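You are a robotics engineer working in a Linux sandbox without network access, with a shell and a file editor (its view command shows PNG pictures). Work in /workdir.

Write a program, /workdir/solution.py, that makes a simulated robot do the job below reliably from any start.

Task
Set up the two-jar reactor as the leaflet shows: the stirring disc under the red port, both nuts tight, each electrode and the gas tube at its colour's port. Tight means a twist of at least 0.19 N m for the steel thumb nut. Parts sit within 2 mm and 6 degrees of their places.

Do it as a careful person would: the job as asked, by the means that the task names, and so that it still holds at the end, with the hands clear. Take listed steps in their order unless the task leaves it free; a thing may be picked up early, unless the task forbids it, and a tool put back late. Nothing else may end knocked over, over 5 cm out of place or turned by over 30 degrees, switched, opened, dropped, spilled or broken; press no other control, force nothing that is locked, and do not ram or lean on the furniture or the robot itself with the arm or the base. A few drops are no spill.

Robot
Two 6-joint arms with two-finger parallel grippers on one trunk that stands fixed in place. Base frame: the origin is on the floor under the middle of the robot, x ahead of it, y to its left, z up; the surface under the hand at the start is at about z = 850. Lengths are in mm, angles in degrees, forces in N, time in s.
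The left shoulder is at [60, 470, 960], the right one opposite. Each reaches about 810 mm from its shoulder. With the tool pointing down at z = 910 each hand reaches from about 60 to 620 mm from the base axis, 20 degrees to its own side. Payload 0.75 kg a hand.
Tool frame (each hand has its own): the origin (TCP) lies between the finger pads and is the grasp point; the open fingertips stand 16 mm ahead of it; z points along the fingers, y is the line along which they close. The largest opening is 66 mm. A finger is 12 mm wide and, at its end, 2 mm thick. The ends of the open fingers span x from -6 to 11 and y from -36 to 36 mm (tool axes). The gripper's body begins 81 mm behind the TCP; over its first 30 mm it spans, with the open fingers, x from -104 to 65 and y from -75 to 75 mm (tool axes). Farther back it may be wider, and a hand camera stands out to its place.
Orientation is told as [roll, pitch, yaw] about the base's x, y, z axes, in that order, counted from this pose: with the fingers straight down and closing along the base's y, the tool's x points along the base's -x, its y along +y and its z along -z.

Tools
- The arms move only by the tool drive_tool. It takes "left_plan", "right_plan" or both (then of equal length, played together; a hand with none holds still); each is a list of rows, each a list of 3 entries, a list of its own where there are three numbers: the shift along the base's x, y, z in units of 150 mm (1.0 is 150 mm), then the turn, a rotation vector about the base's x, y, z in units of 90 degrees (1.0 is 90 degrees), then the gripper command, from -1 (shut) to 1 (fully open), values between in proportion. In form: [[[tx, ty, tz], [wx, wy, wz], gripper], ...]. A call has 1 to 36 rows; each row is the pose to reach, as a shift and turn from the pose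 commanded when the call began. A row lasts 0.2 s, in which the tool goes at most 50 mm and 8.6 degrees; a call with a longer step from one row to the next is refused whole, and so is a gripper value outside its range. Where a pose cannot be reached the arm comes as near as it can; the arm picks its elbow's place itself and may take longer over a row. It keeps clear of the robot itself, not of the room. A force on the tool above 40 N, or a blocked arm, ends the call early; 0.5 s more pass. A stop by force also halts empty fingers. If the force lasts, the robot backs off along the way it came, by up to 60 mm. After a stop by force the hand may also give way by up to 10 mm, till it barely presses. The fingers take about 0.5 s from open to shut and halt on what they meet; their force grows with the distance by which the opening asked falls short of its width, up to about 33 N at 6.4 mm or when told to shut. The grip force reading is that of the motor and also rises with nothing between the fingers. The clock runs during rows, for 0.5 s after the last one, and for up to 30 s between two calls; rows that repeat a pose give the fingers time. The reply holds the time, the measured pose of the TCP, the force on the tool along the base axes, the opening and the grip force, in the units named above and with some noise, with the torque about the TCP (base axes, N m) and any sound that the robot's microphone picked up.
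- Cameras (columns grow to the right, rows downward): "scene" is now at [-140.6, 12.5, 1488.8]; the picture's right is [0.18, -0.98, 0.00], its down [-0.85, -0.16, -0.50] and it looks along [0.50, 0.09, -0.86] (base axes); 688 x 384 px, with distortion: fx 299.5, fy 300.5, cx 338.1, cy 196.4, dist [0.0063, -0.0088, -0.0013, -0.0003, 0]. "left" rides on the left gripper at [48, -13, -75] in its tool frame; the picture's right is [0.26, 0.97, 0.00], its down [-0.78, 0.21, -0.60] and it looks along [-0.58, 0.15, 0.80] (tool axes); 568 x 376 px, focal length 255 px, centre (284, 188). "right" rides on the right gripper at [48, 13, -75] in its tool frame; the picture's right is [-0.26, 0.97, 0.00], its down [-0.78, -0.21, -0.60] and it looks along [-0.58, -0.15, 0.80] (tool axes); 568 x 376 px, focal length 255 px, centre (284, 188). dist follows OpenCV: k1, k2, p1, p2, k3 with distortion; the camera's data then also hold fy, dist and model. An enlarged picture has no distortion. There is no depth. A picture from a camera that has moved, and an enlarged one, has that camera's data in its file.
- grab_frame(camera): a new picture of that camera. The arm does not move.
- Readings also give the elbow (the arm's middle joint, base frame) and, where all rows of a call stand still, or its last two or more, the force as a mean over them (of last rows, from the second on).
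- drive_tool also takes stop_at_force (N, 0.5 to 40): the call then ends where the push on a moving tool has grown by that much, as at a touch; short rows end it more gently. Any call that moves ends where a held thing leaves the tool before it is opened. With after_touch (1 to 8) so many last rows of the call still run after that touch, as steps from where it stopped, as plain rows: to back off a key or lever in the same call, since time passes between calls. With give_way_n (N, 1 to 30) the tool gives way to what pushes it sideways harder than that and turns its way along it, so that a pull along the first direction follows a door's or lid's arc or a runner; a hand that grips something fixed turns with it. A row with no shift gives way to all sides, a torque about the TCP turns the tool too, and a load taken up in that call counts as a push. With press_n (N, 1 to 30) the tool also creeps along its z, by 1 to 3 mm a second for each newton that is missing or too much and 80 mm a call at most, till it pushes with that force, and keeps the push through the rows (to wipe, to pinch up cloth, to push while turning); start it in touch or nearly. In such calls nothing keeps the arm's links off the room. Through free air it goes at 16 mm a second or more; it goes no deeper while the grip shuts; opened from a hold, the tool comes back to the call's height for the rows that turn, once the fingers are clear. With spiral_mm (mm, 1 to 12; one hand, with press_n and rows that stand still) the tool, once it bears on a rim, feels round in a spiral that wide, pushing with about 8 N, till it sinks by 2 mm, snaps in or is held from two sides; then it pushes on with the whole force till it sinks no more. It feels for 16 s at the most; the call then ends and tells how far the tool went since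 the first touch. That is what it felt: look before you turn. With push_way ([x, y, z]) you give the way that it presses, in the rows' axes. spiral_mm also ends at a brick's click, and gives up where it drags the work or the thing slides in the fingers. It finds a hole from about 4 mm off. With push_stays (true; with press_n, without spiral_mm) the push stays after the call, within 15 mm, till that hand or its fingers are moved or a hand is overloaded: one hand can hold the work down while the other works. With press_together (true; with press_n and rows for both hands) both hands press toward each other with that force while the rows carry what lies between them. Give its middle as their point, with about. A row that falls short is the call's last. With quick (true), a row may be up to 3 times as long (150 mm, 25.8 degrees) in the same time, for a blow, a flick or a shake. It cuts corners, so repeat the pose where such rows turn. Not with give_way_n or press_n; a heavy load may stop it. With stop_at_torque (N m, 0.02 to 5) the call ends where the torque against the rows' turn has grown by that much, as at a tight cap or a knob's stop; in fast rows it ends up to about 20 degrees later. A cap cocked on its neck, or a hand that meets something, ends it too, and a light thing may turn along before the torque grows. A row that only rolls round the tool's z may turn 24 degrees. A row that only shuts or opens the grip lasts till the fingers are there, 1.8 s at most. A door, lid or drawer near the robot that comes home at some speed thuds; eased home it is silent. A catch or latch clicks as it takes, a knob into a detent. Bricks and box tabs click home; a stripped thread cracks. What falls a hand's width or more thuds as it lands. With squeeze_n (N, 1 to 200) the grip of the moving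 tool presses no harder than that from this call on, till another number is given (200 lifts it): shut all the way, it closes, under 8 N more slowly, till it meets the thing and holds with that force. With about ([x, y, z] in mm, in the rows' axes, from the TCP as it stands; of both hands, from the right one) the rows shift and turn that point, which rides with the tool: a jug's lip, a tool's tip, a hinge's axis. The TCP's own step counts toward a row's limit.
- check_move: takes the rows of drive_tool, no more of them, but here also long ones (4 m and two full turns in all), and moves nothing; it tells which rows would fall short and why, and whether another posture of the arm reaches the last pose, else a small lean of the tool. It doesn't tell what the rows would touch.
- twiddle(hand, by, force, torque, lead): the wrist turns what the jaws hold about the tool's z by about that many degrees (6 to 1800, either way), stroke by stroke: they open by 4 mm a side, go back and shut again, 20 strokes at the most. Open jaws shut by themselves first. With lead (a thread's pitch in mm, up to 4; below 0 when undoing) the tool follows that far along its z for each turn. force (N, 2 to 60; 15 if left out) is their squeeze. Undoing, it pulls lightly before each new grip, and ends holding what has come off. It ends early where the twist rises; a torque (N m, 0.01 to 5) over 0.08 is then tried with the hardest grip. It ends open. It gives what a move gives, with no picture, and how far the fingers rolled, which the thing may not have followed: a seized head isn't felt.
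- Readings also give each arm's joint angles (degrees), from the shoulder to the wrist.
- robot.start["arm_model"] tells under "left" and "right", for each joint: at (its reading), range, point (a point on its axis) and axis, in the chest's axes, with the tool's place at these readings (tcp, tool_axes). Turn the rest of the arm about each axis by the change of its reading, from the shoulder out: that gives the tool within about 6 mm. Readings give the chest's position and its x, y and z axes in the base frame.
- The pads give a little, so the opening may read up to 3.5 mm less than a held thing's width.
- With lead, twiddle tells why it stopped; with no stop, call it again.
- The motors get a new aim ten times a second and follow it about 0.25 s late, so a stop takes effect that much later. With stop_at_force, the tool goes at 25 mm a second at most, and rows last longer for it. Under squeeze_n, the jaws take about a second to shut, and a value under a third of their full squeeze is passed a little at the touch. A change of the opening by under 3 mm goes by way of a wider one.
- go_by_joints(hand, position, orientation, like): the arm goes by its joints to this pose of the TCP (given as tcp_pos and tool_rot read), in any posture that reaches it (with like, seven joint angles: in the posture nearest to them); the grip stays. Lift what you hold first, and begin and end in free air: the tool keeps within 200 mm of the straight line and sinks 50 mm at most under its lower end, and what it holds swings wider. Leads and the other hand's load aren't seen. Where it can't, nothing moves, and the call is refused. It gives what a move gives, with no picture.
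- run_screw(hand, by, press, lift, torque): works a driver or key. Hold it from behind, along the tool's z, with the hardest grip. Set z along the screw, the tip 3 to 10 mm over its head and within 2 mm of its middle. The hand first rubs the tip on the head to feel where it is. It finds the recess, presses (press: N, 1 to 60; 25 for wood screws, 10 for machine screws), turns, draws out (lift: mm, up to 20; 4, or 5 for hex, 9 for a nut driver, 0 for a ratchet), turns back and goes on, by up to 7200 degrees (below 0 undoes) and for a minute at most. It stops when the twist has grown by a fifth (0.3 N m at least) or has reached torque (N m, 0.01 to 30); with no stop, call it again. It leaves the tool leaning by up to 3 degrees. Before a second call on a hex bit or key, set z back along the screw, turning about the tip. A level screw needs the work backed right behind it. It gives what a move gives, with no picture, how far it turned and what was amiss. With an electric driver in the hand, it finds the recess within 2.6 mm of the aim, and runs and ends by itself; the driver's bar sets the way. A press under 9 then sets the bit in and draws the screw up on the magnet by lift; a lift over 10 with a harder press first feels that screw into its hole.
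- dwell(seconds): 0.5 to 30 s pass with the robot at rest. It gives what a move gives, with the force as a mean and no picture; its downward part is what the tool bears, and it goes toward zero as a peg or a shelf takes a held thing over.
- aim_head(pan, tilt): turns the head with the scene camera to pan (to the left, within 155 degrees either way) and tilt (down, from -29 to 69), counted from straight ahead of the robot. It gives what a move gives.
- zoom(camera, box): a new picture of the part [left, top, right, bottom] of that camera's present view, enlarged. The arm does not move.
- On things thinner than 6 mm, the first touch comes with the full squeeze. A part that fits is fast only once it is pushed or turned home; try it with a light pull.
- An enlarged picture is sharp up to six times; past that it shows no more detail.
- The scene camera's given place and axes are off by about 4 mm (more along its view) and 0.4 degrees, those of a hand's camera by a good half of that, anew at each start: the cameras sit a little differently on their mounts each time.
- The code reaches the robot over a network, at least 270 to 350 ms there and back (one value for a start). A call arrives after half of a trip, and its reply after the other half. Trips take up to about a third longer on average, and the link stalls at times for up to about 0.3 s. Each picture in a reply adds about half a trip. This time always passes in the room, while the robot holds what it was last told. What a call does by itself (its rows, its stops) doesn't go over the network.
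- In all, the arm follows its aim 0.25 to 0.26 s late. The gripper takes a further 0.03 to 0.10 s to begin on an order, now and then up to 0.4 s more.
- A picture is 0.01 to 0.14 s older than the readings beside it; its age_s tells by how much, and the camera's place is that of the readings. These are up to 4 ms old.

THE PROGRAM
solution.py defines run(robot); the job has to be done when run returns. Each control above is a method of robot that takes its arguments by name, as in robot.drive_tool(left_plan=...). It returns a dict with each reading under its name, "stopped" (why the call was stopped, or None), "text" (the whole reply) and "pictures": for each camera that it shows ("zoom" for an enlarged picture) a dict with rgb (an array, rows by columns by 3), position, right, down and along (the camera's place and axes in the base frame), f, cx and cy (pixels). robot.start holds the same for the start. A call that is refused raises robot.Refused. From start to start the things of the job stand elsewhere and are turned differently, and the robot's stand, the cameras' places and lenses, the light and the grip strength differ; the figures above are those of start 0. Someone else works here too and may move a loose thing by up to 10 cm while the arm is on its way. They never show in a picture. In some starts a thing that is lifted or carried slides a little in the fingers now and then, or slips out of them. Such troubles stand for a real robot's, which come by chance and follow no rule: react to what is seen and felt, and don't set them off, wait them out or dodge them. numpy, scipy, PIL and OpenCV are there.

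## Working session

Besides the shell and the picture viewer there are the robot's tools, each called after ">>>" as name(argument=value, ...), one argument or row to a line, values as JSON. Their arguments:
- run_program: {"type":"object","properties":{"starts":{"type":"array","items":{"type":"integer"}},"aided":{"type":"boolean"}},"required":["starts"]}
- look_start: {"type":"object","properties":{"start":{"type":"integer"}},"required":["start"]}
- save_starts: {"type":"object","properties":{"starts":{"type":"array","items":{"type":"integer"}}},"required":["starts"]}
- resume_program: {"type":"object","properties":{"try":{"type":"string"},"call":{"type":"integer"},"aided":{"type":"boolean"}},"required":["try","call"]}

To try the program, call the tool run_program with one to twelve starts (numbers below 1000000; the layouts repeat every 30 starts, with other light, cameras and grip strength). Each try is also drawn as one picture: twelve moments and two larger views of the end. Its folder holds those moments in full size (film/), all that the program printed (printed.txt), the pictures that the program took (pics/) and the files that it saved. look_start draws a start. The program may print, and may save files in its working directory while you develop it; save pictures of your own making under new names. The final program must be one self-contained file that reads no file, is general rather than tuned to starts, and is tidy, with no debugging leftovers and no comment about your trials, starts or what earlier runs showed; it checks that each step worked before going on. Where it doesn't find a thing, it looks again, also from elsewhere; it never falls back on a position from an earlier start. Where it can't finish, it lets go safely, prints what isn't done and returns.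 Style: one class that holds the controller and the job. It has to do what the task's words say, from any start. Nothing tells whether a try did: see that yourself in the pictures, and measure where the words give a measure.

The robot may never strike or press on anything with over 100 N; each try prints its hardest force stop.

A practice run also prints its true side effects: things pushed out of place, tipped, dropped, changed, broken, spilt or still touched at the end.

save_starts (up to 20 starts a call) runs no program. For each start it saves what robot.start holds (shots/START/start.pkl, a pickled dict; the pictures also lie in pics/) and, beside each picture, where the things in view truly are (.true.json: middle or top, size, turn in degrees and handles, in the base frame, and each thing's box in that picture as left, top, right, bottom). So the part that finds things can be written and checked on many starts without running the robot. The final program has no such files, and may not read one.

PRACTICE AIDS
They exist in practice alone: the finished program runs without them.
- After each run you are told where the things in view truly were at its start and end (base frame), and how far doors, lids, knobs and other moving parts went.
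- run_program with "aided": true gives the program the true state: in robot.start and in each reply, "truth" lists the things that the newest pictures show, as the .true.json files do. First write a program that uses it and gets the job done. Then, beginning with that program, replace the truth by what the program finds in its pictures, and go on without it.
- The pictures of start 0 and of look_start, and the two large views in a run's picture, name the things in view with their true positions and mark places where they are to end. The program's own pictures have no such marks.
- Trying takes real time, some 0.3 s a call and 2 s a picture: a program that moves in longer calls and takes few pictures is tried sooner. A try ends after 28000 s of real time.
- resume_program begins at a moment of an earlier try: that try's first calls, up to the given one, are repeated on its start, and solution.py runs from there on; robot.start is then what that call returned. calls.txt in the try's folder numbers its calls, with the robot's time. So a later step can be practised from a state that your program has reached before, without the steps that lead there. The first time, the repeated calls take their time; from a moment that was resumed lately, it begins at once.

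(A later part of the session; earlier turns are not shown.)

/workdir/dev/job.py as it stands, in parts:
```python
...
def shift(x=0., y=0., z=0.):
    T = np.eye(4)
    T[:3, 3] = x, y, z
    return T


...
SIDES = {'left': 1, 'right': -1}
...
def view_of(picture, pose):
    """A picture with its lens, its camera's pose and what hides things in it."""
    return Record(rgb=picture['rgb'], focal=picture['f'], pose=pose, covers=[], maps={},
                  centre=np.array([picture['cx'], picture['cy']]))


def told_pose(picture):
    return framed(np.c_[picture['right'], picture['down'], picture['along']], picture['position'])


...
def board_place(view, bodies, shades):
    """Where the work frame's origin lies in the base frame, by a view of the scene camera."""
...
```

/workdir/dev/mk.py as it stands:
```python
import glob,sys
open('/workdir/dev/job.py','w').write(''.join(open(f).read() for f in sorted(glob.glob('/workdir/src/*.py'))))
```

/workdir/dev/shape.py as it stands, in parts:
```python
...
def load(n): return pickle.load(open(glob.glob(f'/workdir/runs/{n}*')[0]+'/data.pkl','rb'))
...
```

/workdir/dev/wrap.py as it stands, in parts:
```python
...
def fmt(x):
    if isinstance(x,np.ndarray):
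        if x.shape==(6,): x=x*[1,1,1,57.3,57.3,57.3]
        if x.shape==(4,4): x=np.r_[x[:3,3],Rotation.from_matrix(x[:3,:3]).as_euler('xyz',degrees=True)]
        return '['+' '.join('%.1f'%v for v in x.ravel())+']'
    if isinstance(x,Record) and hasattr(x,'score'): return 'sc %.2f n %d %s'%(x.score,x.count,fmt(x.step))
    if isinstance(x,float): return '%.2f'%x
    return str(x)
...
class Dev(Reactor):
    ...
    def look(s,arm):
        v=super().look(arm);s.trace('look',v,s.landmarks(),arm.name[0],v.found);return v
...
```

```bash
cd /workdir && cat src/e_handling.py; cat dev/wrap.py; cat dev/rv.py dev/ov.py dev/fake.py dev/t_hint.py dev/t_plan.py dev/lay.py; cat solution.py
```

```text
    # ------------------------------------------------------------ picking

    def plan(self, thing, step, terrain=None):
        """The easiest way to take a thing and to lower it into the seat of a step."""
        g = GRIPS[thing.name]
        turns = spin(Z, np.arange(0, 360, 180 if thing.name in LONG_PARTS else 15) * DEG)
        opening = min(g.width + 10, WIDEST)
        terrain = terrain or self.terrain(without=thing)
        seat = self.stand.pose @ step.seat
        low = shift(z=step.depth + 5 if thing.name == 'disc' else 0)
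        lift, hover = shift(z=self.rise(thing)), shift(z=step.depth + HOVER)
        best = Record(cost=np.inf)
        for tilt in sorted(np.arange(-g.lean, g.lean + 1, 5), key=abs):
            hold = grasp(thing.name, tilt * DEG)
            picks, places = thing.pose @ turns @ hold, seat @ turns @ hold
            points = np.r_[hand_points(opening)[0], carry(inv(hold), skin(thing.solids, 8))]
            for arm in self.arms:
                if (tilt / 15) ** 2 > best.cost:
                    return best
                taking = (self.posture_cost(arm, picks, opening, terrain)
                          + self.strain(arm, lift @ picks) / 2)
                if taking.min() > best.cost - 1e-6:
                    continue
                giving = (self.posture_cost(arm, low @ places, opening - 4, terrain)
                          + self.strain(arm, hover @ places))
                costs = taking[:, None] + giving + (tilt / 15) ** 2
                if thing.name == 'lid':
                    costs[0, 1] = costs[1, 0] = np.inf
                i, j = np.unravel_index(costs.argmin(), costs.shape)
                if costs[i, j] < best.cost:
                    room = min(self.climbing_room(arm, tool, 330, points, terrain)
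                               for tool in (lift @ picks[i], hover @ places[j]))
                    cost = costs[i, j] + (np.interp(room, [0, 9], [40, 0]) if room > 0 else np.inf)
                    if cost < best.cost:
                        best = Record(arm=arm, thing=thing, cost=cost, hold=hold, turn=turns[i],
                                      tilt=tilt, seat=step.seat @ turns[j], depth=step.depth,
                                      opening=opening)
        return best

    def scene_at(self, step):
        """The things as they will stand when a step comes."""
        before = self.todo[:[s is step for s in self.todo].index(True)]
        gone = {s.name for s in before} - {step.name}
        return ([self.stand, *self.placed] + [b for b in self.loose if b.name not in gone]
                + [part(s.name, self.stand.pose @ s.seat) for s in before])

    def detour(self, thing, step):
        """The easiest way to a place from which the thing is easily taken for its step."""
        now, later = self.terrain(thing), self.terrain(thing, self.scene_at(step))
        if thing.name == 'lid':
            spots = [place('lid', inv(self.stand.pose) @ shift(LID_CLEAR_X, thing.pose[Y, 3]), 0)]
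        elif thing.name in PORTS:
            spots = [place(thing.name, LID_SEAT @ shift(*PORTS['blue'], LID_TOP - 72), 72)]
        else:
            poses = [shift(*spot) for spot in SPARE_SPOTS]
            spots = [place(thing.name, inv(self.stand.pose) @ pose, 0) for pose in poses
                     if clearance(now, carry(shift(z=1) @ pose, skin(thing.solids, 8))).min() > 8]
        best = Record(cost=np.inf)
        for spot in spots:
            onward = self.plan(part(thing.name, self.stand.pose @ spot.seat), step, later)
            if onward.cost < min(best.cost, AWKWARD):
                way = self.plan(thing, spot, now)
                way.cost += onward.cost
                best = way if way.cost < best.cost else best
        return best

    def rise(self, thing):
        """How far a thing has to be lifted to be free of what it stands in."""
        foot = extent(thing)[:, Z].min()
        return RACK_TOP + 10 - foot if thing.name in (*PORTS, 'bridge') else 30

    def examine(self, arm, thing, like):
        """Looks at a thing from close by and corrects its pose; tells whether it is there."""
        centre = middle(thing)
        centre[Z] = extent(thing)[:, Z].max() - 8
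        arm.opening = WIDEST
        self.travel(arm, self.vantage(arm, centre, 70 if thing.name != 'lid' else 110, like))
        self.look(arm)
        view = self.picture(arm, extent(thing))
        cov = spread((3, 3, .6), (.6, .6, 2))
        found = search([view], [thing], centre, cov, self.things(thing))
        thing.pose = motion(found.step, centre) @ thing.pose
        self.trace('examine', view, [thing], found)
        return found.score > .25

    def pick(self, thing, way):
        """Grips the thing and lifts it free."""
        arm, g = way.arm, GRIPS[thing.name]
        goal = thing.pose @ way.turn @ way.hold
        over = self.overhang(thing, goal) + 5
        arm.opening = way.opening
        self.travel(arm, shift(z=over + 8) @ goal)
        self.settle(arm, shift(z=over) @ goal, 1.5, 4)
        self.glide(arm, shift(z=3) @ goal, 8)
        self.settle(arm, goal, 1.2, 1., 6)
        self.grip(arm, 0)
        self.trace('grip', gap(self.tool(arm), goal), arm.width)
        if not g.width - 5 < arm.width < g.width + 2:
            self.grip(arm, way.opening)
            self.glide(arm, shift(z=over + 10) @ goal)
            raise Trouble('the fingers missed the ' + thing.name)
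        held = inv(self.tool(arm)) @ thing.pose @ way.turn
        held[Y, 3] -= point(held, z=g.floor + g.depth)[Y]
        arm.held = part(thing.name, held)
        self.loose = [b for b in self.loose if b is not thing]
        self.glide(arm, shift(z=self.rise(thing)) @ self.tool(arm), 8)

    def overhang(self, thing, tool):
        """How far the tool has to rise for its fingertips to be level with the thing's top."""
        tips = carry(tool, hand_points(GRIPS[thing.name].width)[0])[:, Z].min()
        return max(extent(thing)[:, Z].max() - tips, 0)

    # ------------------------------------------------------------ placing

    def measure_held(self, arm, view):
        """Corrects the pose of the held part in the hand; tells whether it was seen there."""
        tool = self.tool(arm)
        thing, = moved([arm.held], tool)
        pivot = point(tool, PAD_MIDDLE, 0, 10)
        cov = turned_spread(spread((1.5, .4, 1.5), (1, 3, .7)), tool)
        found = search([view], [thing], pivot, cov, self.things())
        thing.pose = motion(found.step, pivot) @ thing.pose
        self.trace('held', view, [thing], found)
        arm.held.pose = inv(tool) @ thing.pose
        return found.score > .25

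    def hosts(self):
        """The uppermost things of the reactor, which the next part goes into."""
        lid = [b for b in self.placed if b.name in ('lid', 'bushing')]
        return lid + [self.stand]

    def line_up(self, arm, seat, depth):
        """Brings the held part over its seat; gives the seat as this hand sees it."""
        self.travel(arm, shift(z=depth + HOVER) @ seat @ inv(arm.held.pose), 30)
        self.look(arm)
        mouth = point(seat, z=depth)
        around = mouth + np.array([[-22, -22, 0], [22, 22, 0], [22, -22, 0], [-22, 22, 0]])
        view = self.picture(arm, np.r_[carry(self.tool(arm), extent(arm.held)), around])
        if not self.measure_held(arm, view):
            raise Trouble('the %s is not seen in the hand' % arm.held.name)
        hosts = self.hosts()
        others = self.things(*hosts) + moved([arm.held], self.tool(arm))
        found = fit([view], hosts, mouth, spread((.6, .6, .3), .15), others)
        self.trace('host', view, moved(hosts, motion(found.step, mouth)), found)
        return motion(found.step, mouth) @ seat

    def downward(self, arm):
        """The true way down, in the axes of the readings."""
        lower = self.reading_for(arm, shift(z=-5) @ self.tool(arm))
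        return unit(lower[:3, 3] - arm.read[:3, 3]).tolist()

    def miss(self, arm, seat):
        """How far the held part is from its seat."""
        return gap(self.tool(arm) @ arm.held.pose, seat)

    def press(self, arm, force, rows=5, **options):
        stopped = self.send(arm, [arm.read] * rows, press_n=force, push_way=self.downward(arm),
                            **options)
        return stopped

    def insert(self, arm, seat, depth):
        goal = seat @ inv(arm.held.pose)
        self.settle(arm, shift(z=depth + 7) @ goal, 1, 3, 2)
        self.settle(arm, shift(z=depth + 2.5) @ goal, .6, 1.5, 6)
        self.trace('over', self.miss(arm, seat), arm.force)
        for _ in range(2):
            self.glide(arm, shift(z=depth - 4) @ goal, 3)
            self.trace('enter', self.miss(arm, seat), arm.force)
            if self.miss(arm, seat)[Z] < depth - 3:
                break
        else:
            self.trace('stall', self.picture(arm, carry(self.tool(arm), extent(arm.held))), moved([arm.held], self.tool(arm)))
            self.press(arm, 6, 2, spiral_mm=3)
            self.trace('spiral', self.miss(arm, seat), arm.force, self.reply['stopped'])
        for _ in range(4):
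            if self.miss(arm, seat)[Z] < .3:
                break
            self.glide(arm, shift(z=-1.5) @ goal, 5, stop_at_force=18)
            self.trace('down', self.miss(arm, seat), arm.force, self.reply['stopped'])
        return self.miss(arm, seat)[Z] < 2

    def release(self, arm, play=8):
        """Opens the fingers and lifts them off the part; gives the part as it was left."""
        thing, = moved([arm.held], self.tool(arm))
        self.grip(arm, GRIPS[thing.name].width + play)
        arm.held = None
        tool = self.tool(arm)
        self.glide(arm, shift(z=self.overhang(thing, tool) + 12) @ tool, 8)
        return thing

    def drop_in(self, arm, seat, depth):
        """Lowers the disc into the jar as far as the fingers fit."""
        fingers = carry(inv(arm.held.pose), hand_points(GRIPS['disc'].width + 1.5)[0])
        dip = fingers[norm(fingers[:, :2], axis=1) > JAR_BORE - 1, Z].min() - 1
        goal = shift(z=depth - dip) @ seat @ inv(arm.held.pose)
        self.settle(arm, shift(z=dip) @ goal, 1, 3, 3)
        self.glide(arm, shift(z=4) @ goal, 6)
        self.settle(arm, goal, .6, 1.5, 6)
        self.trace('over', self.miss(arm, seat), arm.force, dip)

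    def screw_on(self, arm, seat, depth):
        goal = seat @ inv(arm.held.pose)
        self.settle(arm, shift(z=depth + 7) @ goal, 1, 3, 2)
        self.settle(arm, shift(z=depth + 2.5) @ goal, .6, 1.5, 6)
        self.trace('over', self.miss(arm, seat), arm.force)
        self.seat = seat
        self.checkpoint()
        self.press(arm, 3)
        self.trace('press', self.miss(arm, seat), arm.force, self.reply['stopped'])
        self.trace('nut', self.picture(arm, carry(self.tool(arm), extent(arm.held))), moved([arm.held], self.tool(arm)))
        raise Trouble('nut')

    def pull_out(self, lid):
        """Slides the lid away from the rack, with the open fingertips pressed on its top."""
        spot = point(lid.pose, z=LID_TOP) - [8, 0, 0]
        askew = np.arctan(lid.pose[Y, X] / lid.pose[X, X])
        pull = np.array([LID_CLEAR_X - lid.pose[X, 3], 0, 0, 0, 0, -askew])
        yaws, tilts = np.meshgrid(np.arange(-30, 31, 10) * DEG, np.arange(0, 41, 5) * DEG)
        tools = (shift(*spot) @ spin(Z, askew + yaws.ravel()) @ spin(Y, -tilts.ravel()) @ DOWN
                 @ shift(-FINGER_EDGE, 0, -FINGER_TIP))
        terrain = self.terrain(without=lid)
        costs = [self.posture_cost(arm, tools, 36, terrain) + (abs(yaws) + tilts).ravel() * 5
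                 + self.posture_cost(arm, motion(pull, spot) @ tools, 36, terrain)
                 for arm in self.arms]
        k, i = np.unravel_index(np.argmin(costs), np.shape(costs))
        arm, tool = self.arms[k], tools[i]
        self.trace('pull', arm.name, tool, costs[k][i])
        arm.opening = 36
        self.travel(arm, shift(z=12) @ tool)
        self.settle(arm, shift(z=3) @ tool, 2, 2, 2)
        self.press(arm, 7)
        self.trace('pressed', gap(self.tool(arm), tool), arm.force)
        tool = self.tool(arm)
        path = stepped(lambda t: self.reading_for(arm, motion(t * pull, spot) @ tool), 4)
        self.send(arm, path, 1, press_n=7, push_way=self.downward(arm))
        done = self.tool(arm) @ inv(tool)
        self.trace('pulled', gap(self.tool(arm), tool), arm.force, self.reply['stopped'])
        self.glide(arm, shift(z=20) @ self.tool(arm), 8)
        lid.pose = motion(pull, spot) @ lid.pose

    def take(self, way):
        arm, thing = way.arm, way.thing
        self.trace('plan', thing.name, arm.name, way.tilt, way.cost, way.seat)
        if not self.examine(arm, thing, thing.pose @ way.turn @ way.hold):
            raise Trouble('the %s is not where it was' % thing.name)
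        self.pick(thing, way)
        self.checkpoint()

    def set_aside(self, way):
        """Takes a thing and puts it down on a spare spot."""
        self.take(way)
        arm, seat = way.arm, self.stand.pose @ way.seat
        self.travel(arm, shift(z=HOVER) @ seat @ inv(arm.held.pose), 30)
        self.measure_held(arm, self.picture(arm, carry(self.tool(arm), extent(arm.held))))
        self.glide(arm, shift(z=3) @ seat @ inv(arm.held.pose), 5)
        self.settle(arm, shift(z=-.8) @ seat @ inv(arm.held.pose), 2, 1.2, 3)
        thing = self.release(arm)
        self.loose.append(part(thing.name, shift(*thing.pose[:2, 3]) @ framed(seat[:3, :3], (0, 0, 0))))

    def make_room(self):
        """Moves the small parts that the growing reactor would shut in."""
        for thing in [b for b in self.loose if b.name in ('nut', 'bushing')]:
            steps = [s for s in self.todo if s.name == thing.name]
            cost = min(self.plan(thing, step, self.terrain(thing, self.scene_at(step))).cost
                       for step in steps)
            if cost > AWKWARD:
                way = self.detour(thing, steps[-1])
                if way.cost < cost:
                    self.set_aside(way)

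    def carry_out(self, step):
        things = self.find(step.name)
        if step.name == 'lid' and things[0].pose[X, 3] > LID_CLEAR_X + 5:
            self.pull_out(things[0])
            self.look(self.arms[1]);self.truth_now('lid')
        way = min((self.plan(thing, step) for thing in things), key=lambda way: way.cost)
        if way.cost > AWKWARD:
            other = min((self.detour(thing, step) for thing in things), key=lambda way: way.cost)
            if other.cost + 15 < way.cost:
                self.set_aside(other)
                way = self.plan(self.loose[-1], step)
        if way.cost == np.inf:
            raise Trouble('no way to take a ' + step.name)
        arm = way.arm
        self.take(way)
        seat = self.line_up(arm, self.stand.pose @ way.seat, step.depth)
        if step.name == 'disc':
            self.drop_in(arm, seat, step.depth)
        elif step.name == 'nut':
            self.screw_on(arm, seat, step.depth)
        else:
            self.trace('in', self.insert(arm, seat, step.depth))
        self.release(arm, 1.5 if step.name == 'disc' else 8)
        self.placed.append(part(step.name, self.stand.pose @ way.seat))
        self.look(arm)

    def trace(self, *items):
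        pass

    def checkpoint(self):
        pass
import sys,pickle,time,os
sys.path.insert(0,'/workdir/dev')
from job import *
import job
np.set_printoptions(precision=1,suppress=True,linewidth=250,floatmode='fixed')
NAMES={'cell jar':'jar','stirring disc':'disc','sealing collar':'collar','cell lid':'lid','steel thumb nut':'nut','bushing':'bushing','working electrode':'red','reference electrode':'green','counter electrode':'yellow','gas tube':'blue','salt bridge':'bridge'}
class Proxy:
    def __init__(s,robot): s.r=robot;s.start=robot.start;s.Refused=robot.Refused;s.n=0;s.truth={};s.f=open('calls.log','w');s.t=0;s.pics=0;s.keep(robot.start)
    def keep(s,r):
        s.now=r.get('truth') or []
        if isinstance(s.now,dict): s.now=s.now.get('things',[])
        for t in s.now: s.truth[(t['name'],tuple(np.round(np.array(t['centre'])/1)))]=t
    def __getattr__(s,k):
        def call(**kw):
            s.n+=1;r=getattr(s.r,k)(**kw);s.keep(r);s.t=r.get('time_s',s.t);s.pics+=bool(r.get('pictures'))
            print(s.n,s.t,k,{a:(len(b) if 'plan' in a else b) for a,b in kw.items()},r['stopped'],'|',' / '.join(l for l in r['text'].split('\n') if not l.startswith(('left_','right_','chest','head','time_s')))[:600],file=s.f,flush=True)
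            return r
        return call
def fmt(x):
    if isinstance(x,np.ndarray):
        if x.shape==(6,): x=x*[1,1,1,57.3,57.3,57.3]
        if x.shape==(4,4): x=np.r_[x[:3,3],Rotation.from_matrix(x[:3,:3]).as_euler('xyz',degrees=True)]
        return '['+' '.join('%.1f'%v for v in x.ravel())+']'
    if isinstance(x,Record) and hasattr(x,'score'): return 'sc %.2f n %d %s'%(x.score,x.count,fmt(x.step))
    if isinstance(x,float): return '%.2f'%x
    return str(x)
def overlay(view,bodies,others=()):
    img=view.rgb.copy()
    for u in project(view,contour(view,bodies,others)[0]): cv2.circle(img,(int(u[0]*16),int(u[1]*16)),12,(255,0,255),-1,cv2.LINE_AA,4)
    return img
class Dev(Reactor):
    def __init__(s,robot,state=None):
        s.log=open('log.txt','w');os.makedirs('ov',exist_ok=True);s.views=[]
        if state is None: super().__init__(Proxy(robot))
        else:
            s.robot=Proxy(robot);d=pickle.load(open(state,'rb'));s.robot.n=d.pop('n');s.robot.start=d.pop('start');s.__dict__.update(d)
    def checkpoint(s):
        d={k:v for k,v in s.__dict__.items() if k not in('robot','log','views')};d['mapped']=(None,None);d['n']=s.robot.n;d['start']=s.robot.start
        pickle.dump(d,open('ck%d.pkl'%s.robot.n,'wb'));s.trace('checkpoint')
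    def trace(s,tag,*items):
        items=list(items)
        if items and hasattr(items[0],'rgb'):
            v,b=items[:2];items=items[2:];cv2.imwrite('ov/%03d_%s.jpg'%(s.robot.n,tag),overlay(v,b)[...,::-1],[1,90])
            s.views.append(dict(n=s.robot.n,tag=tag,pose=v.pose,focal=v.focal,centre=v.centre,covers=v.covers,bodies=[(x.name,x.pose) for x in b]));pickle.dump(s.views,open('views.pkl','wb'))
        print(s.robot.n,'%.0fs'%s.robot.t,tag,*map(fmt,items),file=s.log,flush=True)
    def look(s,arm):
        v=super().look(arm);s.trace('look',v,s.landmarks(),arm.name[0],v.found);return v
    def true_parts(s,origin):
        out=[]
        for t in s.robot.truth.values():
            if t['name'] in NAMES:
                n=NAMES[t['name']];c=np.array(t['centre'])-origin;h=skin(SHAPES[n],8)[:,2].max()
                T=shift(c[0],c[1],t['foot_top_z'][0]-856 if not t['tilt'] else c[2]-h/2)@spin(Z,(t['yaw']+90)*DEG if n in LONG_PARTS else 0)
                if not any(b.name==n and norm(b.pose[:2,3]-T[:2,3])<6 for b in out): out.append(part(n,T))
        return out
    def truth_now(s,*names):
        s.trace('truth',[(NAMES.get(t['name'],t['name']),fmt(np.array(t['centre'])-s.org),t['tilt']) for t in s.robot.now if NAMES.get(t['name'],t['name']) in names])
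COVER=body('cover',[block((-100,-400,0),(130,400,135))],clear=True)
class Aided(Dev):
    def survey(s):
        for arm in s.arms:
            views=[];k=arm.side
            for x,y,yaw in((0,50,0),(-50,170,0),(-50,380,0),(45,420,0),(140,380,0),(130,170,0),(15,200,0),(70,60,-60)):
                s.loose=[COVER]
                s.travel(arm,s.vantage(arm,np.array([x,y*k,0.]),200,spin(Z,yaw*k*DEG)@DOWN));s.loose=[];views.append(s.look(arm))
                if len(views) in(3,8): s.trace('fingers',s.find_fingers(arm,views[-3:]))
        T=[t for t in s.robot.truth.values() if t['name']=='jar stand'][0];s.org=np.r_[T['centre'][:2],856]
        s.loose=s.true_parts(s.org);s.checkpoint()
    def find(s,name): return [b for b in s.loose if b.name==name]
    def refresh(s,name):
        s.robot.truth={k:t for k,t in enumerate(s.robot.now)}
        new=[b for b in s.true_parts(s.org) if b.name==name and b.pose[2,3]<8 and (abs(b.pose[0,3])>30 or abs(b.pose[1,3])>100)]
        if new: s.loose=[b for b in s.loose if b.name!=name]+new
    def go(s,until=0):
        try:
            if len(s.todo)==len(STEPS): s.make_room()
            while len(s.todo)>until:
                try: s.carry_out(s.todo[0])
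                except Trouble as e:
                    s.trace('trouble',e)
                    if 'where it was' not in str(e): raise
                    s.refresh(s.todo[0].name);s.carry_out(s.todo[0])
                s.truth_now(s.todo.pop(0).name,'jar stand');s.checkpoint()
        except Trouble as e: print('stopped:',e)
        print(s.robot.n,'calls',s.robot.pics,'pics cpu %.0f'%time.process_time())
from wrap import *
import glob
def views(run):
    d=sorted(glob.glob('/workdir/runs/%s*'%run))[0];out={};files=sorted(f for f in glob.glob(d+'/pics/*.png') if '/000_' not in f);ns=[int(l.split()[0]) for l in open(d+'/calls.log') if l.split()[2] in('zoom','grab_frame')]
    for v in pickle.load(open(d+'/views.pkl','rb')):
        f=[b for a,b in zip(ns,files) if a==v['n']]
        if f: out[v['n'] if v['n'] not in out else (v['n'],v['tag'])]=Record(rgb=cv2.imread(f[0])[...,::-1].copy(),maps={},**v)
    return out
def tri(obs):
    A=np.zeros((3,3));b=np.zeros(3)
    for v,uv in obs:
        d=unit(v.pose[:3,:3]@np.r_[(np.array(uv)-v.centre)/v.focal,1]);M=np.eye(3)-np.outer(d,d);A+=M;b+=M@v.pose[:3,3]
    return np.linalg.solve(A,b)
import sys,glob,os,cv2
from sheet import sheet
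run=sorted(glob.glob('/workdir/runs/%s*'%sys.argv[1]))[0];fs=[]
if os.path.exists('/workdir/pics/m.png'): os.remove('/workdir/pics/m.png')
for a in sys.argv[2].split(','): fs+=sorted(glob.glob(run+'/'+a[1:]+'*.png' if a[0]=='/' else run+'/ov/*'+a+'*'))
sheet([cv2.imread(f)[...,::-1] for f in fs],'/workdir/pics/m.png',int(sys.argv[3]) if len(sys.argv)>3 else 3,float(sys.argv[4]) if len(sys.argv)>4 else 1,[os.path.basename(f)[:-4] for f in fs])
from wrap import *
from lay import layout,stand
class FakeRobot:
    Refused=Exception
    def __init__(s,i): s.start=pickle.load(open(f'/workdir/shots/{i}/start.pkl','rb'))
class Fake(Reactor):
    def __init__(s,i):
        super().__init__(FakeRobot(i));L=layout(i);s.org=np.r_[stand(L),856];s.worst=[];s.rows=0
        s.robot.truth={k:t for k,t in enumerate(L)};s.loose=Dev.true_parts(s,s.org)
        for n,y in(('green',-175),('yellow',-235),('blue',-295),('red',-355),('bridge',0)):
            if not any(b.name==n for b in s.loose): s.loose.append(part(n,shift(37,-265,15) if n=='bridge' else shift(95,y,7 if n=='blue' else 5)))
        for arm in s.arms: arm.base=shift(*arm.shoulder-s.org);arm.read=shift(270,30*arm.side,210)@DOWN;arm.parked=True
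        bases=[body('base',[tube(105,-110,-50),tube(70,-50,60)],arm.base) for arm in s.arms]
        s.ground=piled(s.ground,[s.board,s.stand,s.shades[1],*bases])
    def send(s,arm,path,rest=0,**o):
        if len(path)>1:
            pts=hand_points(arm.opening)[0];s.worst.append(clearance(s.terrain(),carry(arm.base@np.array(path),pts)).min())
        s.rows+=len(path);arm.read=path[-1];arm.width=arm.opening
from rv import *
import sys
for run in sys.argv[1:]:
    V=views(run);d=pickle.load(open(glob.glob('/workdir/runs/%s/ck38.pkl'%run)[0],'rb'));L=d['loose']
    known=[body('board',BOARD),body('stand',STAND),*d['shades']]+[b for b in L if b.name not in LOOKS]
    R={n:([[] for b in L],[]) for n in LOOKS};t=time.process_time()
    for k,v in V.items():
        if isinstance(k,tuple) or k>38: continue
        for n in LOOKS:
            for sc,sp in hints(v,n,known):
                m=[i for i,b in enumerate(L) if b.name==n and norm(b.pose[:2,3]-sp[:2])<8]
                if m: R[n][0][m[0]].append(int(sc*100))
                else:
                    o=[b.name[:3] for b in L if norm(b.pose[:2,3]-sp[:2])<20];R[n][1].append((int(sc*100),k,int(sp[0]),int(sp[1]),*o))
    for n in LOOKS: print(run,n,[(fmt(b.pose[:2,3]),sorted(r)[::-1]) for b,r in zip(L,R[n][0]) if b.name==n],'\n    false',len(R[n][1]),sorted(R[n][1])[::-1][:7])
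    print(time.process_time()-t)
from fake import *
import sys
class P(Fake):
    def find(s,n): return [b for b in s.loose if b.name==n]
    def take(s,w): s.out.append('%s:%s%d/%.0f'%(w.thing.name[:3],w.arm.name[0],w.tilt,w.cost));s.loose=[b for b in s.loose if b is not w.thing]
    def set_aside(s,w): s.take(w);s.out[-1]='*'+s.out[-1]+'(%d,%d>%d,%d)'%(*w.thing.pose[:2,3],*w.seat[:2,3]);s.loose.append(part(w.thing.name,w.seat))
    line_up=drop_in=screw_on=insert=release=look=lambda *a:None
for i in map(int,sys.argv[1:]):
    s=P(i);s.out=[];t=time.process_time()
    for b in s.loose:
        if b.name=='lid': b.pose=shift(-62,b.pose[1,3])
    s.make_room()
    while s.todo:
        st=s.todo[0]
        try:
            if s.find(st.name): s.carry_out(st)
            else: s.out.append(st.name[:3]+'?');s.placed.append(part(st.name,st.seat))
        except Trouble:
            b=s.find(st.name)[0];s.out.append(st.name[:3]+':NONE(%d,%d)'%tuple(b.pose[:2,3]));s.loose=[x for x in s.loose if x is not b];s.placed.append(part(st.name,st.seat))
        s.todo.pop(0)
    print(i,' '.join(o for o in s.out if not(o[:3] in('jar','col','dis') and 'NONE' not in o)),'%.0fs'%(time.process_time()-t))
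import json,glob,numpy as np
def layout(i):
    T={}
    for f in sorted(glob.glob(f'/workdir/shots/{i}/pics/*.true.json')):
        for t in json.load(open(f))['things']: T[(t['name'],tuple(t['centre']))]=t
    return list(T.values())
def stand(L):
    for n,o in (('set-up board',(20,0)),('salt bridge',(37,-265)),('reference electrode',(95,-175)),('working electrode',(95,-355)),('counter electrode',(95,-235))):
        b=[t for t in L if t['name']==n]
        if b: return np.array(b[0]['centre'][:2])-o
if __name__=='__main__':
  for i in range(20):
    L=layout(i);s=stand(L)
    if s is None: print(i,'?');continue
    dl=lambda p:int(np.hypot(p[0]-60,p[1]-470));dr=lambda p:int(np.hypot(p[0]-60,p[1]+470))
    g=lambda n:''.join('(%d,%d)'%tuple(np.array(t['centre'][:2])-s) for t in L if n in t['name'])
    print(i,s.astype(int),'L>Rwell',dl(s+[0,-52]),'R>green',dr(s+[14,59]),'nuts',dl(s+[0,98]),dr(s+[0,-98]),'|nut',g('nut'),'|bush',g('bush'),'|jar',g('jar'),'|col',g('collar'),'|d',g('disc'),'|lid',g('lid'))
import sys
sys.path.insert(0,'/workdir/dev')
from wrap import *
def run(robot):
    s=Aided(robot);s.find_stand()
    for arm in s.arms:
        views=[]
        for x,y in SURVEY[arm.name]:
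            s.loose=[COVER]
            s.travel(arm,s.vantage(arm,np.array([x,y,0.]),200));s.loose=[];views.append(s.look(arm))
            if len(views) in(3,7): s.trace('fingers',s.find_fingers(arm,views[-3:]))
    T=[t for t in s.robot.truth.values() if t['name']=='jar stand'][0];s.org=np.r_[T['centre'][:2],856]
    s.loose=s.true_parts(s.org);s.truths=list(s.robot.truth.values());s.checkpoint()
    for b in sorted([b for b in s.loose if b.name in(*LOOKS,'lid')],key=lambda b:b.pose[1,3]):
        c=middle(b);arm=min(s.arms,key=lambda a:norm(a.base[:2,3]-c[:2]))
        tool=s.vantage(arm,c,120)
        if tool is None: s.trace('no vantage',b.name,c);continue
        s.travel(arm,tool)
        r=max(GRIPS[b.name].width*.5+14,120*(b.name=='lid'))
        s.trace('close_'+b.name,s.picture(arm,c+np.array([[r,r,0],[-r,r,0],[r,-r,0],[-r,-r,0],[0,0,r]])),[b],b.pose)
    print(len([b for b in s.loose if b.name in LOOKS]),'parts')
```

View /workdir/start0/pics/000_scene.png

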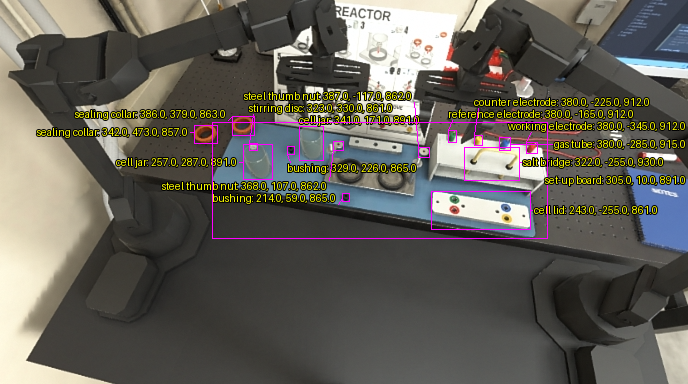

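```bash
cd /workdir && cat dev/sheet.py dev/plot.py; ls runs | tr '\n' ' '; ls runs/017_start2 runs/017_start2/pics | tr '\n' ' '; cat runs/017_start2/log.txt | cut -c1-150; nproc; free -g
```

```text
import sys,pickle,numpy as np,cv2
def sheet(ims,out,cols=3,scale=1.0,labels=None):
    ims=[cv2.resize(m,None,fx=scale,fy=scale,interpolation=cv2.INTER_AREA) if scale!=1 else m.copy() for m in ims]
    h=max(m.shape[0] for m in ims);w=max(m.shape[1] for m in ims);rows=(len(ims)+cols-1)//cols
    W=np.zeros((rows*h,cols*w,3),np.uint8)
    for i,m in enumerate(ims):
        m=np.ascontiguousarray(m)
        if labels: cv2.putText(m,str(labels[i]),(3,13),cv2.FONT_HERSHEY_SIMPLEX,0.45,(255,255,0),1,cv2.LINE_AA)
        W[i//cols*h:i//cols*h+m.shape[0],i%cols*w:i%cols*w+m.shape[1]]=m
    cv2.imwrite(out,W[...,::-1])
if __name__=='__main__':
    import glob
    run=sorted(glob.glob('/workdir/runs/%s*'%sys.argv[1]))[0]
    P=pickle.load(open(run+'/data.pkl','rb'))['pics']
    idx=eval(sys.argv[2]) if len(sys.argv)>2 else range(len(P))
    cols=int(sys.argv[3]) if len(sys.argv)>3 else 3
    sc=float(sys.argv[4]) if len(sys.argv)>4 else 1
    gam=float(sys.argv[5]) if len(sys.argv)>5 else 1
    sheet([(255*(P[i]['rgb']/255.)**gam).astype(np.uint8) for i in idx],'/workdir/pics/m.png',cols,sc,[f"{i} {P[i]['tag']}" for i in idx])
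import numpy as np,cv2
def plot(series,size=(260,220),equal=False,title='',grid=None):
    img=np.full((size[1],size[0],3),255,np.uint8);A=np.vstack(series);lo,hi=A.min(0),A.max(0);sc=(np.array(size)-20)/np.maximum(hi-lo,1e-9)
    if equal: sc[:]=sc.min()
    f=lambda P:((P-(lo+hi)/2)*sc*[1,-1]+np.array(size)/2).round().astype(np.int32)
    if grid:
        for k in(0,1):
            for g in np.arange(np.floor(lo[k]/grid[k])-3,np.ceil(hi[k]/grid[k])+4)*grid[k]:
                u=f(np.array([g,g]))[k];cv2.line(img,(u,0) if k==0 else (0,u),(u,size[1]) if k==0 else (size[0],u),(150,)*3 if abs(g)<1e-9 else (220,)*3)
    for P,c in zip(series,[(0,0,255),(255,0,0),(0,150,0),(200,0,200),(0,160,200),(120,120,0)]*9):
        cv2.polylines(img,[f(P)],False,c,1,cv2.LINE_AA)
        for p in f(P): cv2.circle(img,tuple(map(int,p)),2,c,-1)
    cv2.putText(img,title,(3,12),0,.4,(0,0,0));cv2.rectangle(img,(0,0),(size[0]-1,size[1]-1),(0,0,0));return img
002_start0 003_start0 004_start0 005_start0 006_start0 006_start1 006_start9 007_start0 008_start0 008_start1 008_start9 009_start0 010_start0 010_start1 011_start0 011_start1 011_start5 012_start0 012_start5 013_start0 013_start8 014_start0 015_start0 016_start0 017_start15 017_start16 017_start17 017_start19 017_start2 017_start3 017_start4 017_start5 017_start8 017_start9 runs/017_start2: calls.log calls.txt ck34.pkl film film.png log.txt ov pics printed.txt solution.py views.pkl  runs/017_start2/pics: 000_left.json 000_left.png 000_right.json 000_right.png 000_scene.json 000_scene.png 006_zoom.json 006_zoom.png 009_left.json 009_left.png 011_left.json 011_left.png 014_left.json 014_left.png 016_left.json 016_left.png 019_left.json 019_left.png 021_left.json 021_left.png 024_left.json 024_left.png 028_right.json 028_right.png 031_right.json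 031_right.png 034_right.json 034_right.png 036_right.json 036_right.png 039_right.json 039_right.png 041_right.json 041_right.png 044_right.json 044_right.png 046_zoom.json 046_zoom.png 049_zoom.json 049_zoom.png 051_zoom.json 051_zoom.png 054_zoom.json 054_zoom.png 058_zoom.json 058_zoom.png 061_zoom.json 061_zoom.png 063_zoom.json 063_zoom.png 066_zoom.json 066_zoom.png 068_zoom.json 068_zoom.png 070_zoom.json 070_zoom.png 073_zoom.json 073_zoom.png 7 19s look l sc 0.74 n 1085 [5.8 -2.3 0.1 -0.4 -0.1 0.5]
9 24s look l sc 0.77 n 906 [0.1 -0.2 -0.3 0.1 -0.0 -0.1]
11 28s look l sc 0.82 n 98 [0.5 -0.6 0.2 -0.2 0.0 -0.0]
11 28s fingers sc 0.91 n 270 [-2.0 -0.0 -0.4 0.0 -0.0 0.0]
13 30s look l sc 1.00 n 68 [0.1 -0.2 0.1 -0.0 -0.0 0.0]
15 33s look l sc 1.00 n 2 [0.0 -0.0 -0.0 0.0 0.0 -0.0]
17 36s look l sc 0.90 n 281 [0.1 -0.0 -0.0 -0.0 -0.0 -0.0]
19 40s look l sc 0.80 n 684 [0.2 0.1 -0.2 0.0 0.0 -0.0]
19 40s fingers sc 0.88 n 270 [-2.0 -0.0 -0.6 0.0 -0.0 -0.0]
22 50s look r sc 0.44 n 1136 [13.3 -8.8 -3.5 -0.9 -0.2 -3.9]
24 55s look r sc 0.60 n 482 [11.7 -6.3 -9.9 -0.7 0.6 -3.2]
26 60s look r sc 0.43 n 181 [-0.4 -0.0 -0.1 -0.0 -0.0 -0.0]
26 60s fingers sc 0.93 n 270 [-1.5 1.6 -2.0 0.1 -0.0 -0.1]
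28 63s look r sc 0.54 n 58 [4.0 9.6 1.4 0.3 0.2 -0.0]
30 66s look r sc 0.00 n 1 [-0.0 0.0 -0.0 -0.0 -0.0 -0.0]
32 69s look r sc 0.91 n 45 [0.3 -0.0 0.2 -0.1 0.0 0.2]
34 72s look r sc 0.44 n 644 [-2.9 -0.2 1.4 0.1 -0.4 0.0]
34 72s fingers sc 0.84 n 270 [-1.4 1.6 -2.0 0.0 -0.0 -0.0]
34 72s checkpoint
36 77s close_lid [-16.0 -303.0 0.0 0.0 0.0 -179.0]
38 81s close_bushing [137.0 -235.0 -6.0 0.0 0.0 0.0]
40 85s close_nut [73.0 -98.0 0.0 0.0 0.0 0.0]
42 88s close_bushing [69.0 -29.0 -1.0 0.0 0.0 0.0]
45 98s close_bushing [-76.0 97.0 0.0 0.0 0.0 0.0]
47 101s close_nut [95.0 105.0 0.0 0.0 0.0 0.0]
49 104s close_jar [-28.0 180.0 0.0 0.0 0.0 0.0]
51 107s close_jar [70.0 180.0 0.0 0.0 0.0 0.0]
53 110s close_collar [46.0 292.0 0.0 0.0 0.0 0.0]
55 112s close_collar [-46.0 307.0 0.0 0.0 0.0 0.0]
57 115s close_disc [-2.0 398.0 -1.5 0.0 0.0 0.0]
2
               total        used        free      shared  buff/cache   available
Mem:               3           0           3           0           0           3
Swap:              0           0           0
```

```bash
cd /workdir && for r in 2 3 4 5 8 9 15 16 17 19; do echo -n "$r: "; grep ' look ' runs/017_start$r/log.txt | awk '{printf "%s%s/%s ", $4, substr($6,2), $8}'; echo; done; cd dev; python3 ov.py 017_start2 look 4 .75
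```

```text
2: l.74/1085 l.77/906 l.82/98 l.00/68 l.00/2 l.90/281 l.80/684 r.44/1136 r.60/482 r.43/181 r.54/58 r.00/1 r.91/45 r.44/644 
3: l.79/960 l.80/880 l.89/105 l.00/66 l.00/0 l.87/272 l.83/778 r.41/1140 r.70/464 r.62/188 r.62/89 r.00/0 r.61/44 r.80/588 
4: l.43/1094 l.55/901 l.63/90 l.73/65 l.00/0 l.89/267 l.37/635 r.43/1139 r.74/444 r.57/150 r.71/102 r.00/1 r.92/50 r.75/615 
5: l.43/938 l.80/870 l.73/92 l.81/68 l.04/2 l.86/269 l.83/667 r.78/961 r.39/581 r.62/198 r.28/69 r.00/0 r.88/42 r.79/611 
8: l.74/1080 l.80/927 l.85/75 l.97/68 l.00/0 l.87/288 l.85/509 r.70/1089 r.73/584 r.47/187 r.66/90 r.00/0 r.93/47 r.76/534 
9: l.50/858 l.34/947 l.18/88 l.46/59 l.00/0 l.23/256 l.42/560 r.73/1124 r.73/598 r.66/183 r.68/81 r.00/0 r.00/0 r.74/550 
15: l.80/961 l.78/924 l.84/85 l.97/63 l.00/1 l.84/282 l.85/860 r.77/1113 r.42/584 r.83/194 r.62/91 r.00/0 r.94/41 r.84/531 
16: l.46/1145 l.72/911 l.61/83 l.07/67 l.00/0 l.60/278 l.61/639 r.76/1097 r.79/553 r.51/186 r.59/87 r.00/0 r.15/42 r.75/732 
17: l.80/1020 l.83/917 l.91/78 l.00/61 l.00/0 l.92/266 l.89/455 r.72/1101 r.73/580 r.72/183 r.68/98 r.00/0 r.91/44 r.77/831 
19: l.70/887 l.71/925 l.82/109 l.82/67 l.00/1 l.75/270 l.71/550 r.77/1129 r.82/586 r.72/183 r.70/91 r.00/0 r.98/49 r.76/573 
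```

View /workdir/pics/m.png

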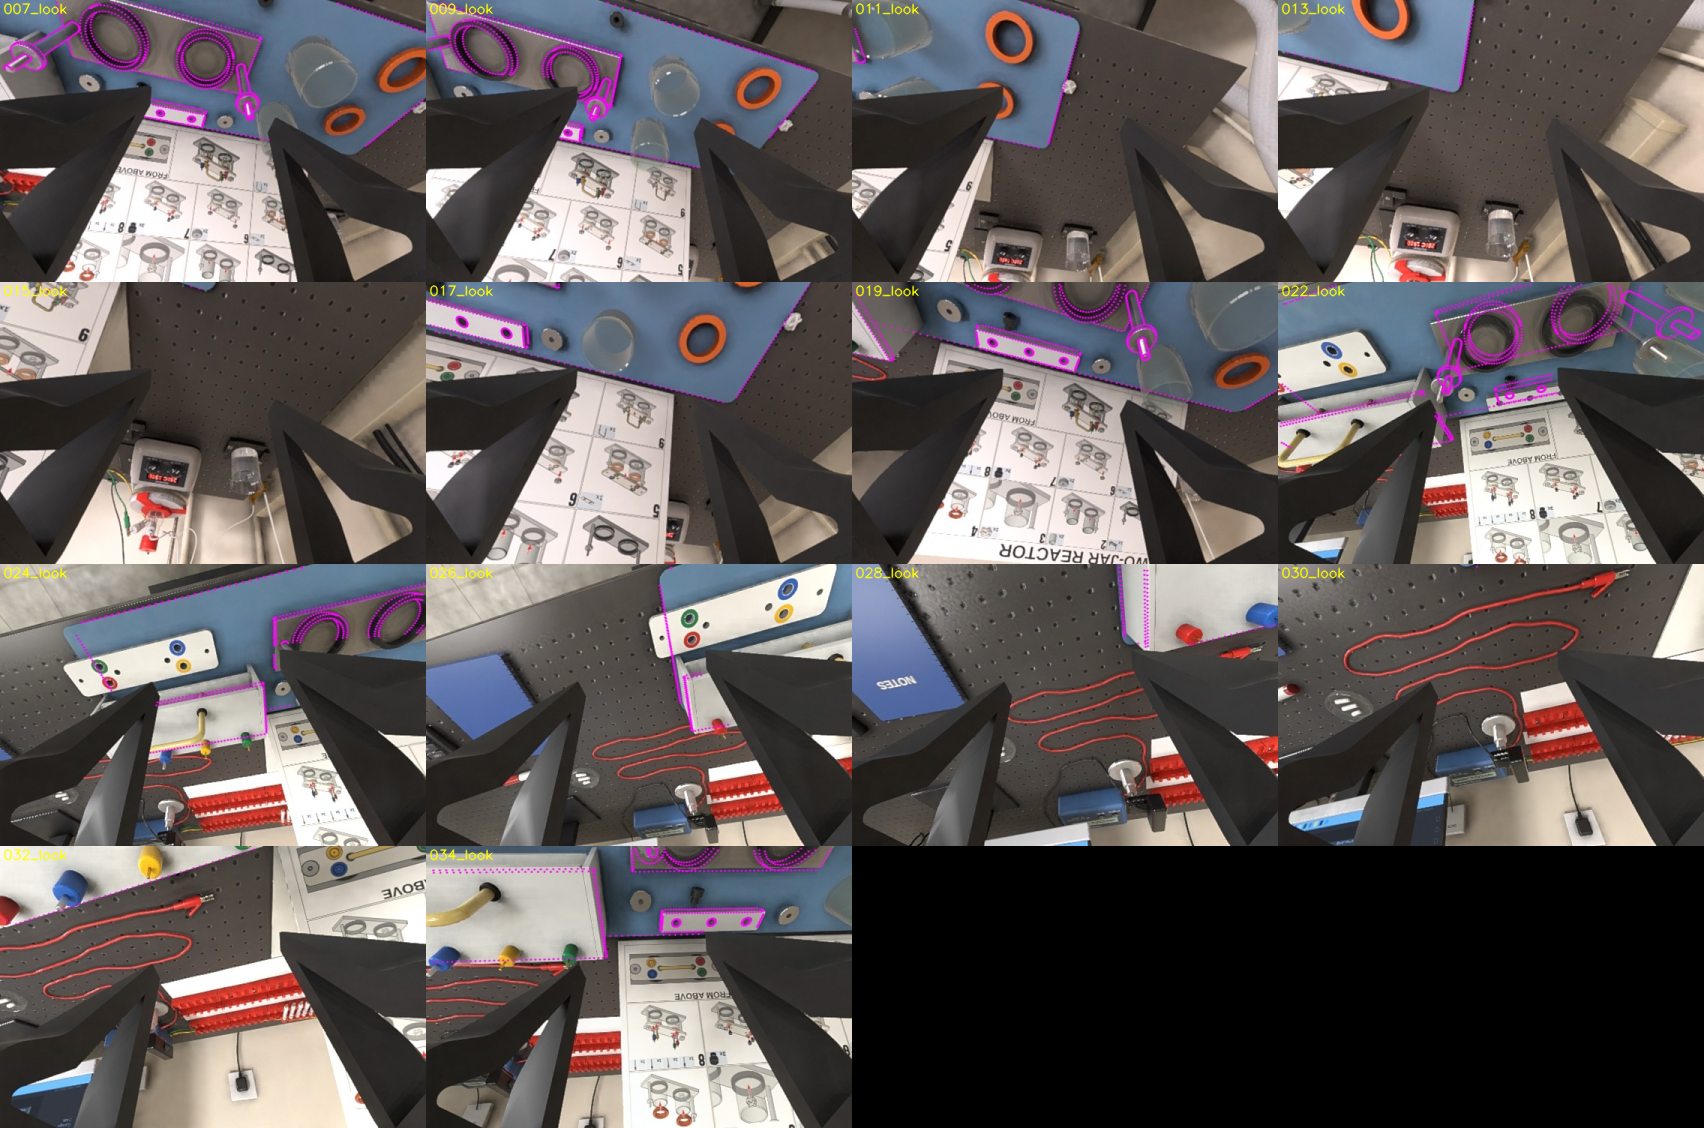

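```bash
cd /workdir && cat runs/017_start2/pics/009_left.json; echo; cat runs/017_start2/pics/006_zoom.json; echo
cat > dev/replay.py <<'E'
from wrap import *
import glob,json
def pic(f):
    d=json.load(open(f[:-4]+'.json'));d['rgb']=cv2.imread(f)[...,::-1].copy();return d
class RobotR:
    Refused=Exception
    def __init__(s,i): s.start=pickle.load(open(f'/workdir/shots/{i%30}/start.pkl','rb'))
    def grab_frame(s,camera): return {'pictures':{camera:s.next}}
class Replay(Reactor):
    def __init__(s,run):
        i=int(run.split('start')[1]);super().__init__(RobotR(i));s.dir='/workdir/runs/'+run
        s.files=sorted(f for f in glob.glob(s.dir+'/pics/*.png') if '/000_' not in f)
        p=pic(s.files[0]);view=view_of(p,told_pose(p));s.origin,sc=board_place(view,[s.board,s.stand],s.shades)
        for arm in s.arms: arm.base=shift(*arm.shoulder-s.origin)
    def see(s,f):
        arm=s.arms['right' in f];s.robot.next=pic(f);return arm,s.look(arm)
RUNS=['017_start%d'%i for i in(2,3,4,5,8,9,15,16,17,19)]
E
cat > dev/t_first.py <<'E'
from replay import *
for run in RUNS:
    s=Replay(run);o=[]
    for side in SIDES:
        fs=[f for f in s.files if side in f]
        for k,f in enumerate(fs):
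            t=time.process_time();arm,v=s.see(f)
            o.append('%.2f'%v.found.score+(' %s %.1fs'%(fmt(v.found.step),time.process_time()-t) if k==0 else ''))
        o.append('\n    ')
    print(run[4:],' '.join(o[:-1]))
E
cd dev; python3 mk.py; python3 t_first.py
```

```text
{"position": [281.4, 47.9, 1107.9], "right": [-0.2438, 0.9697, -0.0178], "down": [0.6592, 0.1792, 0.7303], "along": [0.7113, 0.1663, -0.6828], "f": 255.3, "cx": 284.0, "cy": 188.0, "age_s": 0.035}
{"position": [-47.0, -807.1, 1790.1], "right": [0.8333, -0.5528, 0.0], "down": [-0.4183, -0.6305, -0.6538], "along": [0.3615, 0.5448, -0.7567], "f": 396.8, "cx": 337.6, "cy": 194.7, "age_s": 0.05}
start2 0.74 [5.8 -2.3 0.1 -0.4 -0.1 0.5] 1.4s 0.77 0.82 1.00 1.00 0.90 0.79 
     0.44 [13.3 -8.8 -3.5 -0.9 -0.2 -3.9] 1.6s 0.60 0.43 0.55 0.00 0.91 0.44
start3 0.79 [3.9 -17.1 -1.7 -4.5 0.5 2.4] 1.6s 0.80 0.89 1.00 0.00 0.87 0.83 
     0.41 [8.8 0.6 1.3 1.5 -0.2 -4.5] 1.7s 0.70 0.62 0.69 0.00 0.61 0.80
start4 0.43 [5.4 17.8 -2.4 -1.2 1.8 2.4] 1.6s 0.55 0.63 0.74 0.00 0.88 0.37 
     0.43 [11.8 11.7 0.2 1.7 -1.4 0.5] 1.5s 0.74 0.57 0.70 1.00 0.92 0.76
start5 0.43 [-9.3 -1.7 8.5 -0.5 -0.7 -2.3] 1.3s 0.80 0.73 0.82 0.04 0.87 0.83 
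     0.78 [-7.1 13.1 1.6 -0.1 -1.1 4.0] 1.4s 0.39 0.62 0.28 0.00 0.88 0.79
start8 0.74 [5.8 6.7 -11.6 1.9 1.4 0.1] 1.5s 0.80 0.85 0.97 0.00 0.88 0.85 
     0.70 [-7.7 5.9 -2.4 1.6 -1.0 1.0] 1.7s 0.73 0.47 0.67 0.00 0.93 0.77
start9 0.50 [-11.0 1.4 -5.2 -0.2 3.7 1.3] 1.6s 0.34 0.18 0.43 0.00 0.21 0.41 
     0.73 [1.8 1.4 -0.7 -2.3 -1.0 3.4] 1.7s 0.73 0.66 0.68 0.00 0.00 0.73
start15 0.80 [5.9 -7.9 0.9 0.8 -2.6 0.9] 2.0s 0.78 0.84 0.96 1.00 0.84 0.84 
     0.77 [-0.2 -8.4 -0.6 1.4 1.7 -3.8] 1.4s 0.42 0.83 0.64 0.00 0.94 0.84
start16 0.46 [11.9 12.0 -6.3 2.5 0.0 0.9] 1.4s 0.72 0.61 0.08 0.00 0.60 0.60 
     0.76 [3.8 6.1 2.3 0.8 2.1 -2.0] 1.4s 0.79 0.51 0.52 0.00 0.11 0.75
start17 0.80 [-0.9 -0.8 1.4 1.8 -1.8 -2.4] 1.3s 0.83 0.91 1.00 0.00 0.92 0.89 
     0.72 [2.2 -1.1 0.9 -0.1 -0.7 -0.1] 1.6s 0.73 0.72 0.68 0.00 0.91 0.77
start19 0.70 [-7.2 -4.9 2.0 -0.5 1.4 2.7] 2.0s 0.71 0.82 0.82 1.00 0.75 0.71 
     0.77 [-0.2 -9.2 -1.6 -3.6 -1.9 2.7] 1.6s 0.82 0.72 0.69 0.00 0.98 0.75
```

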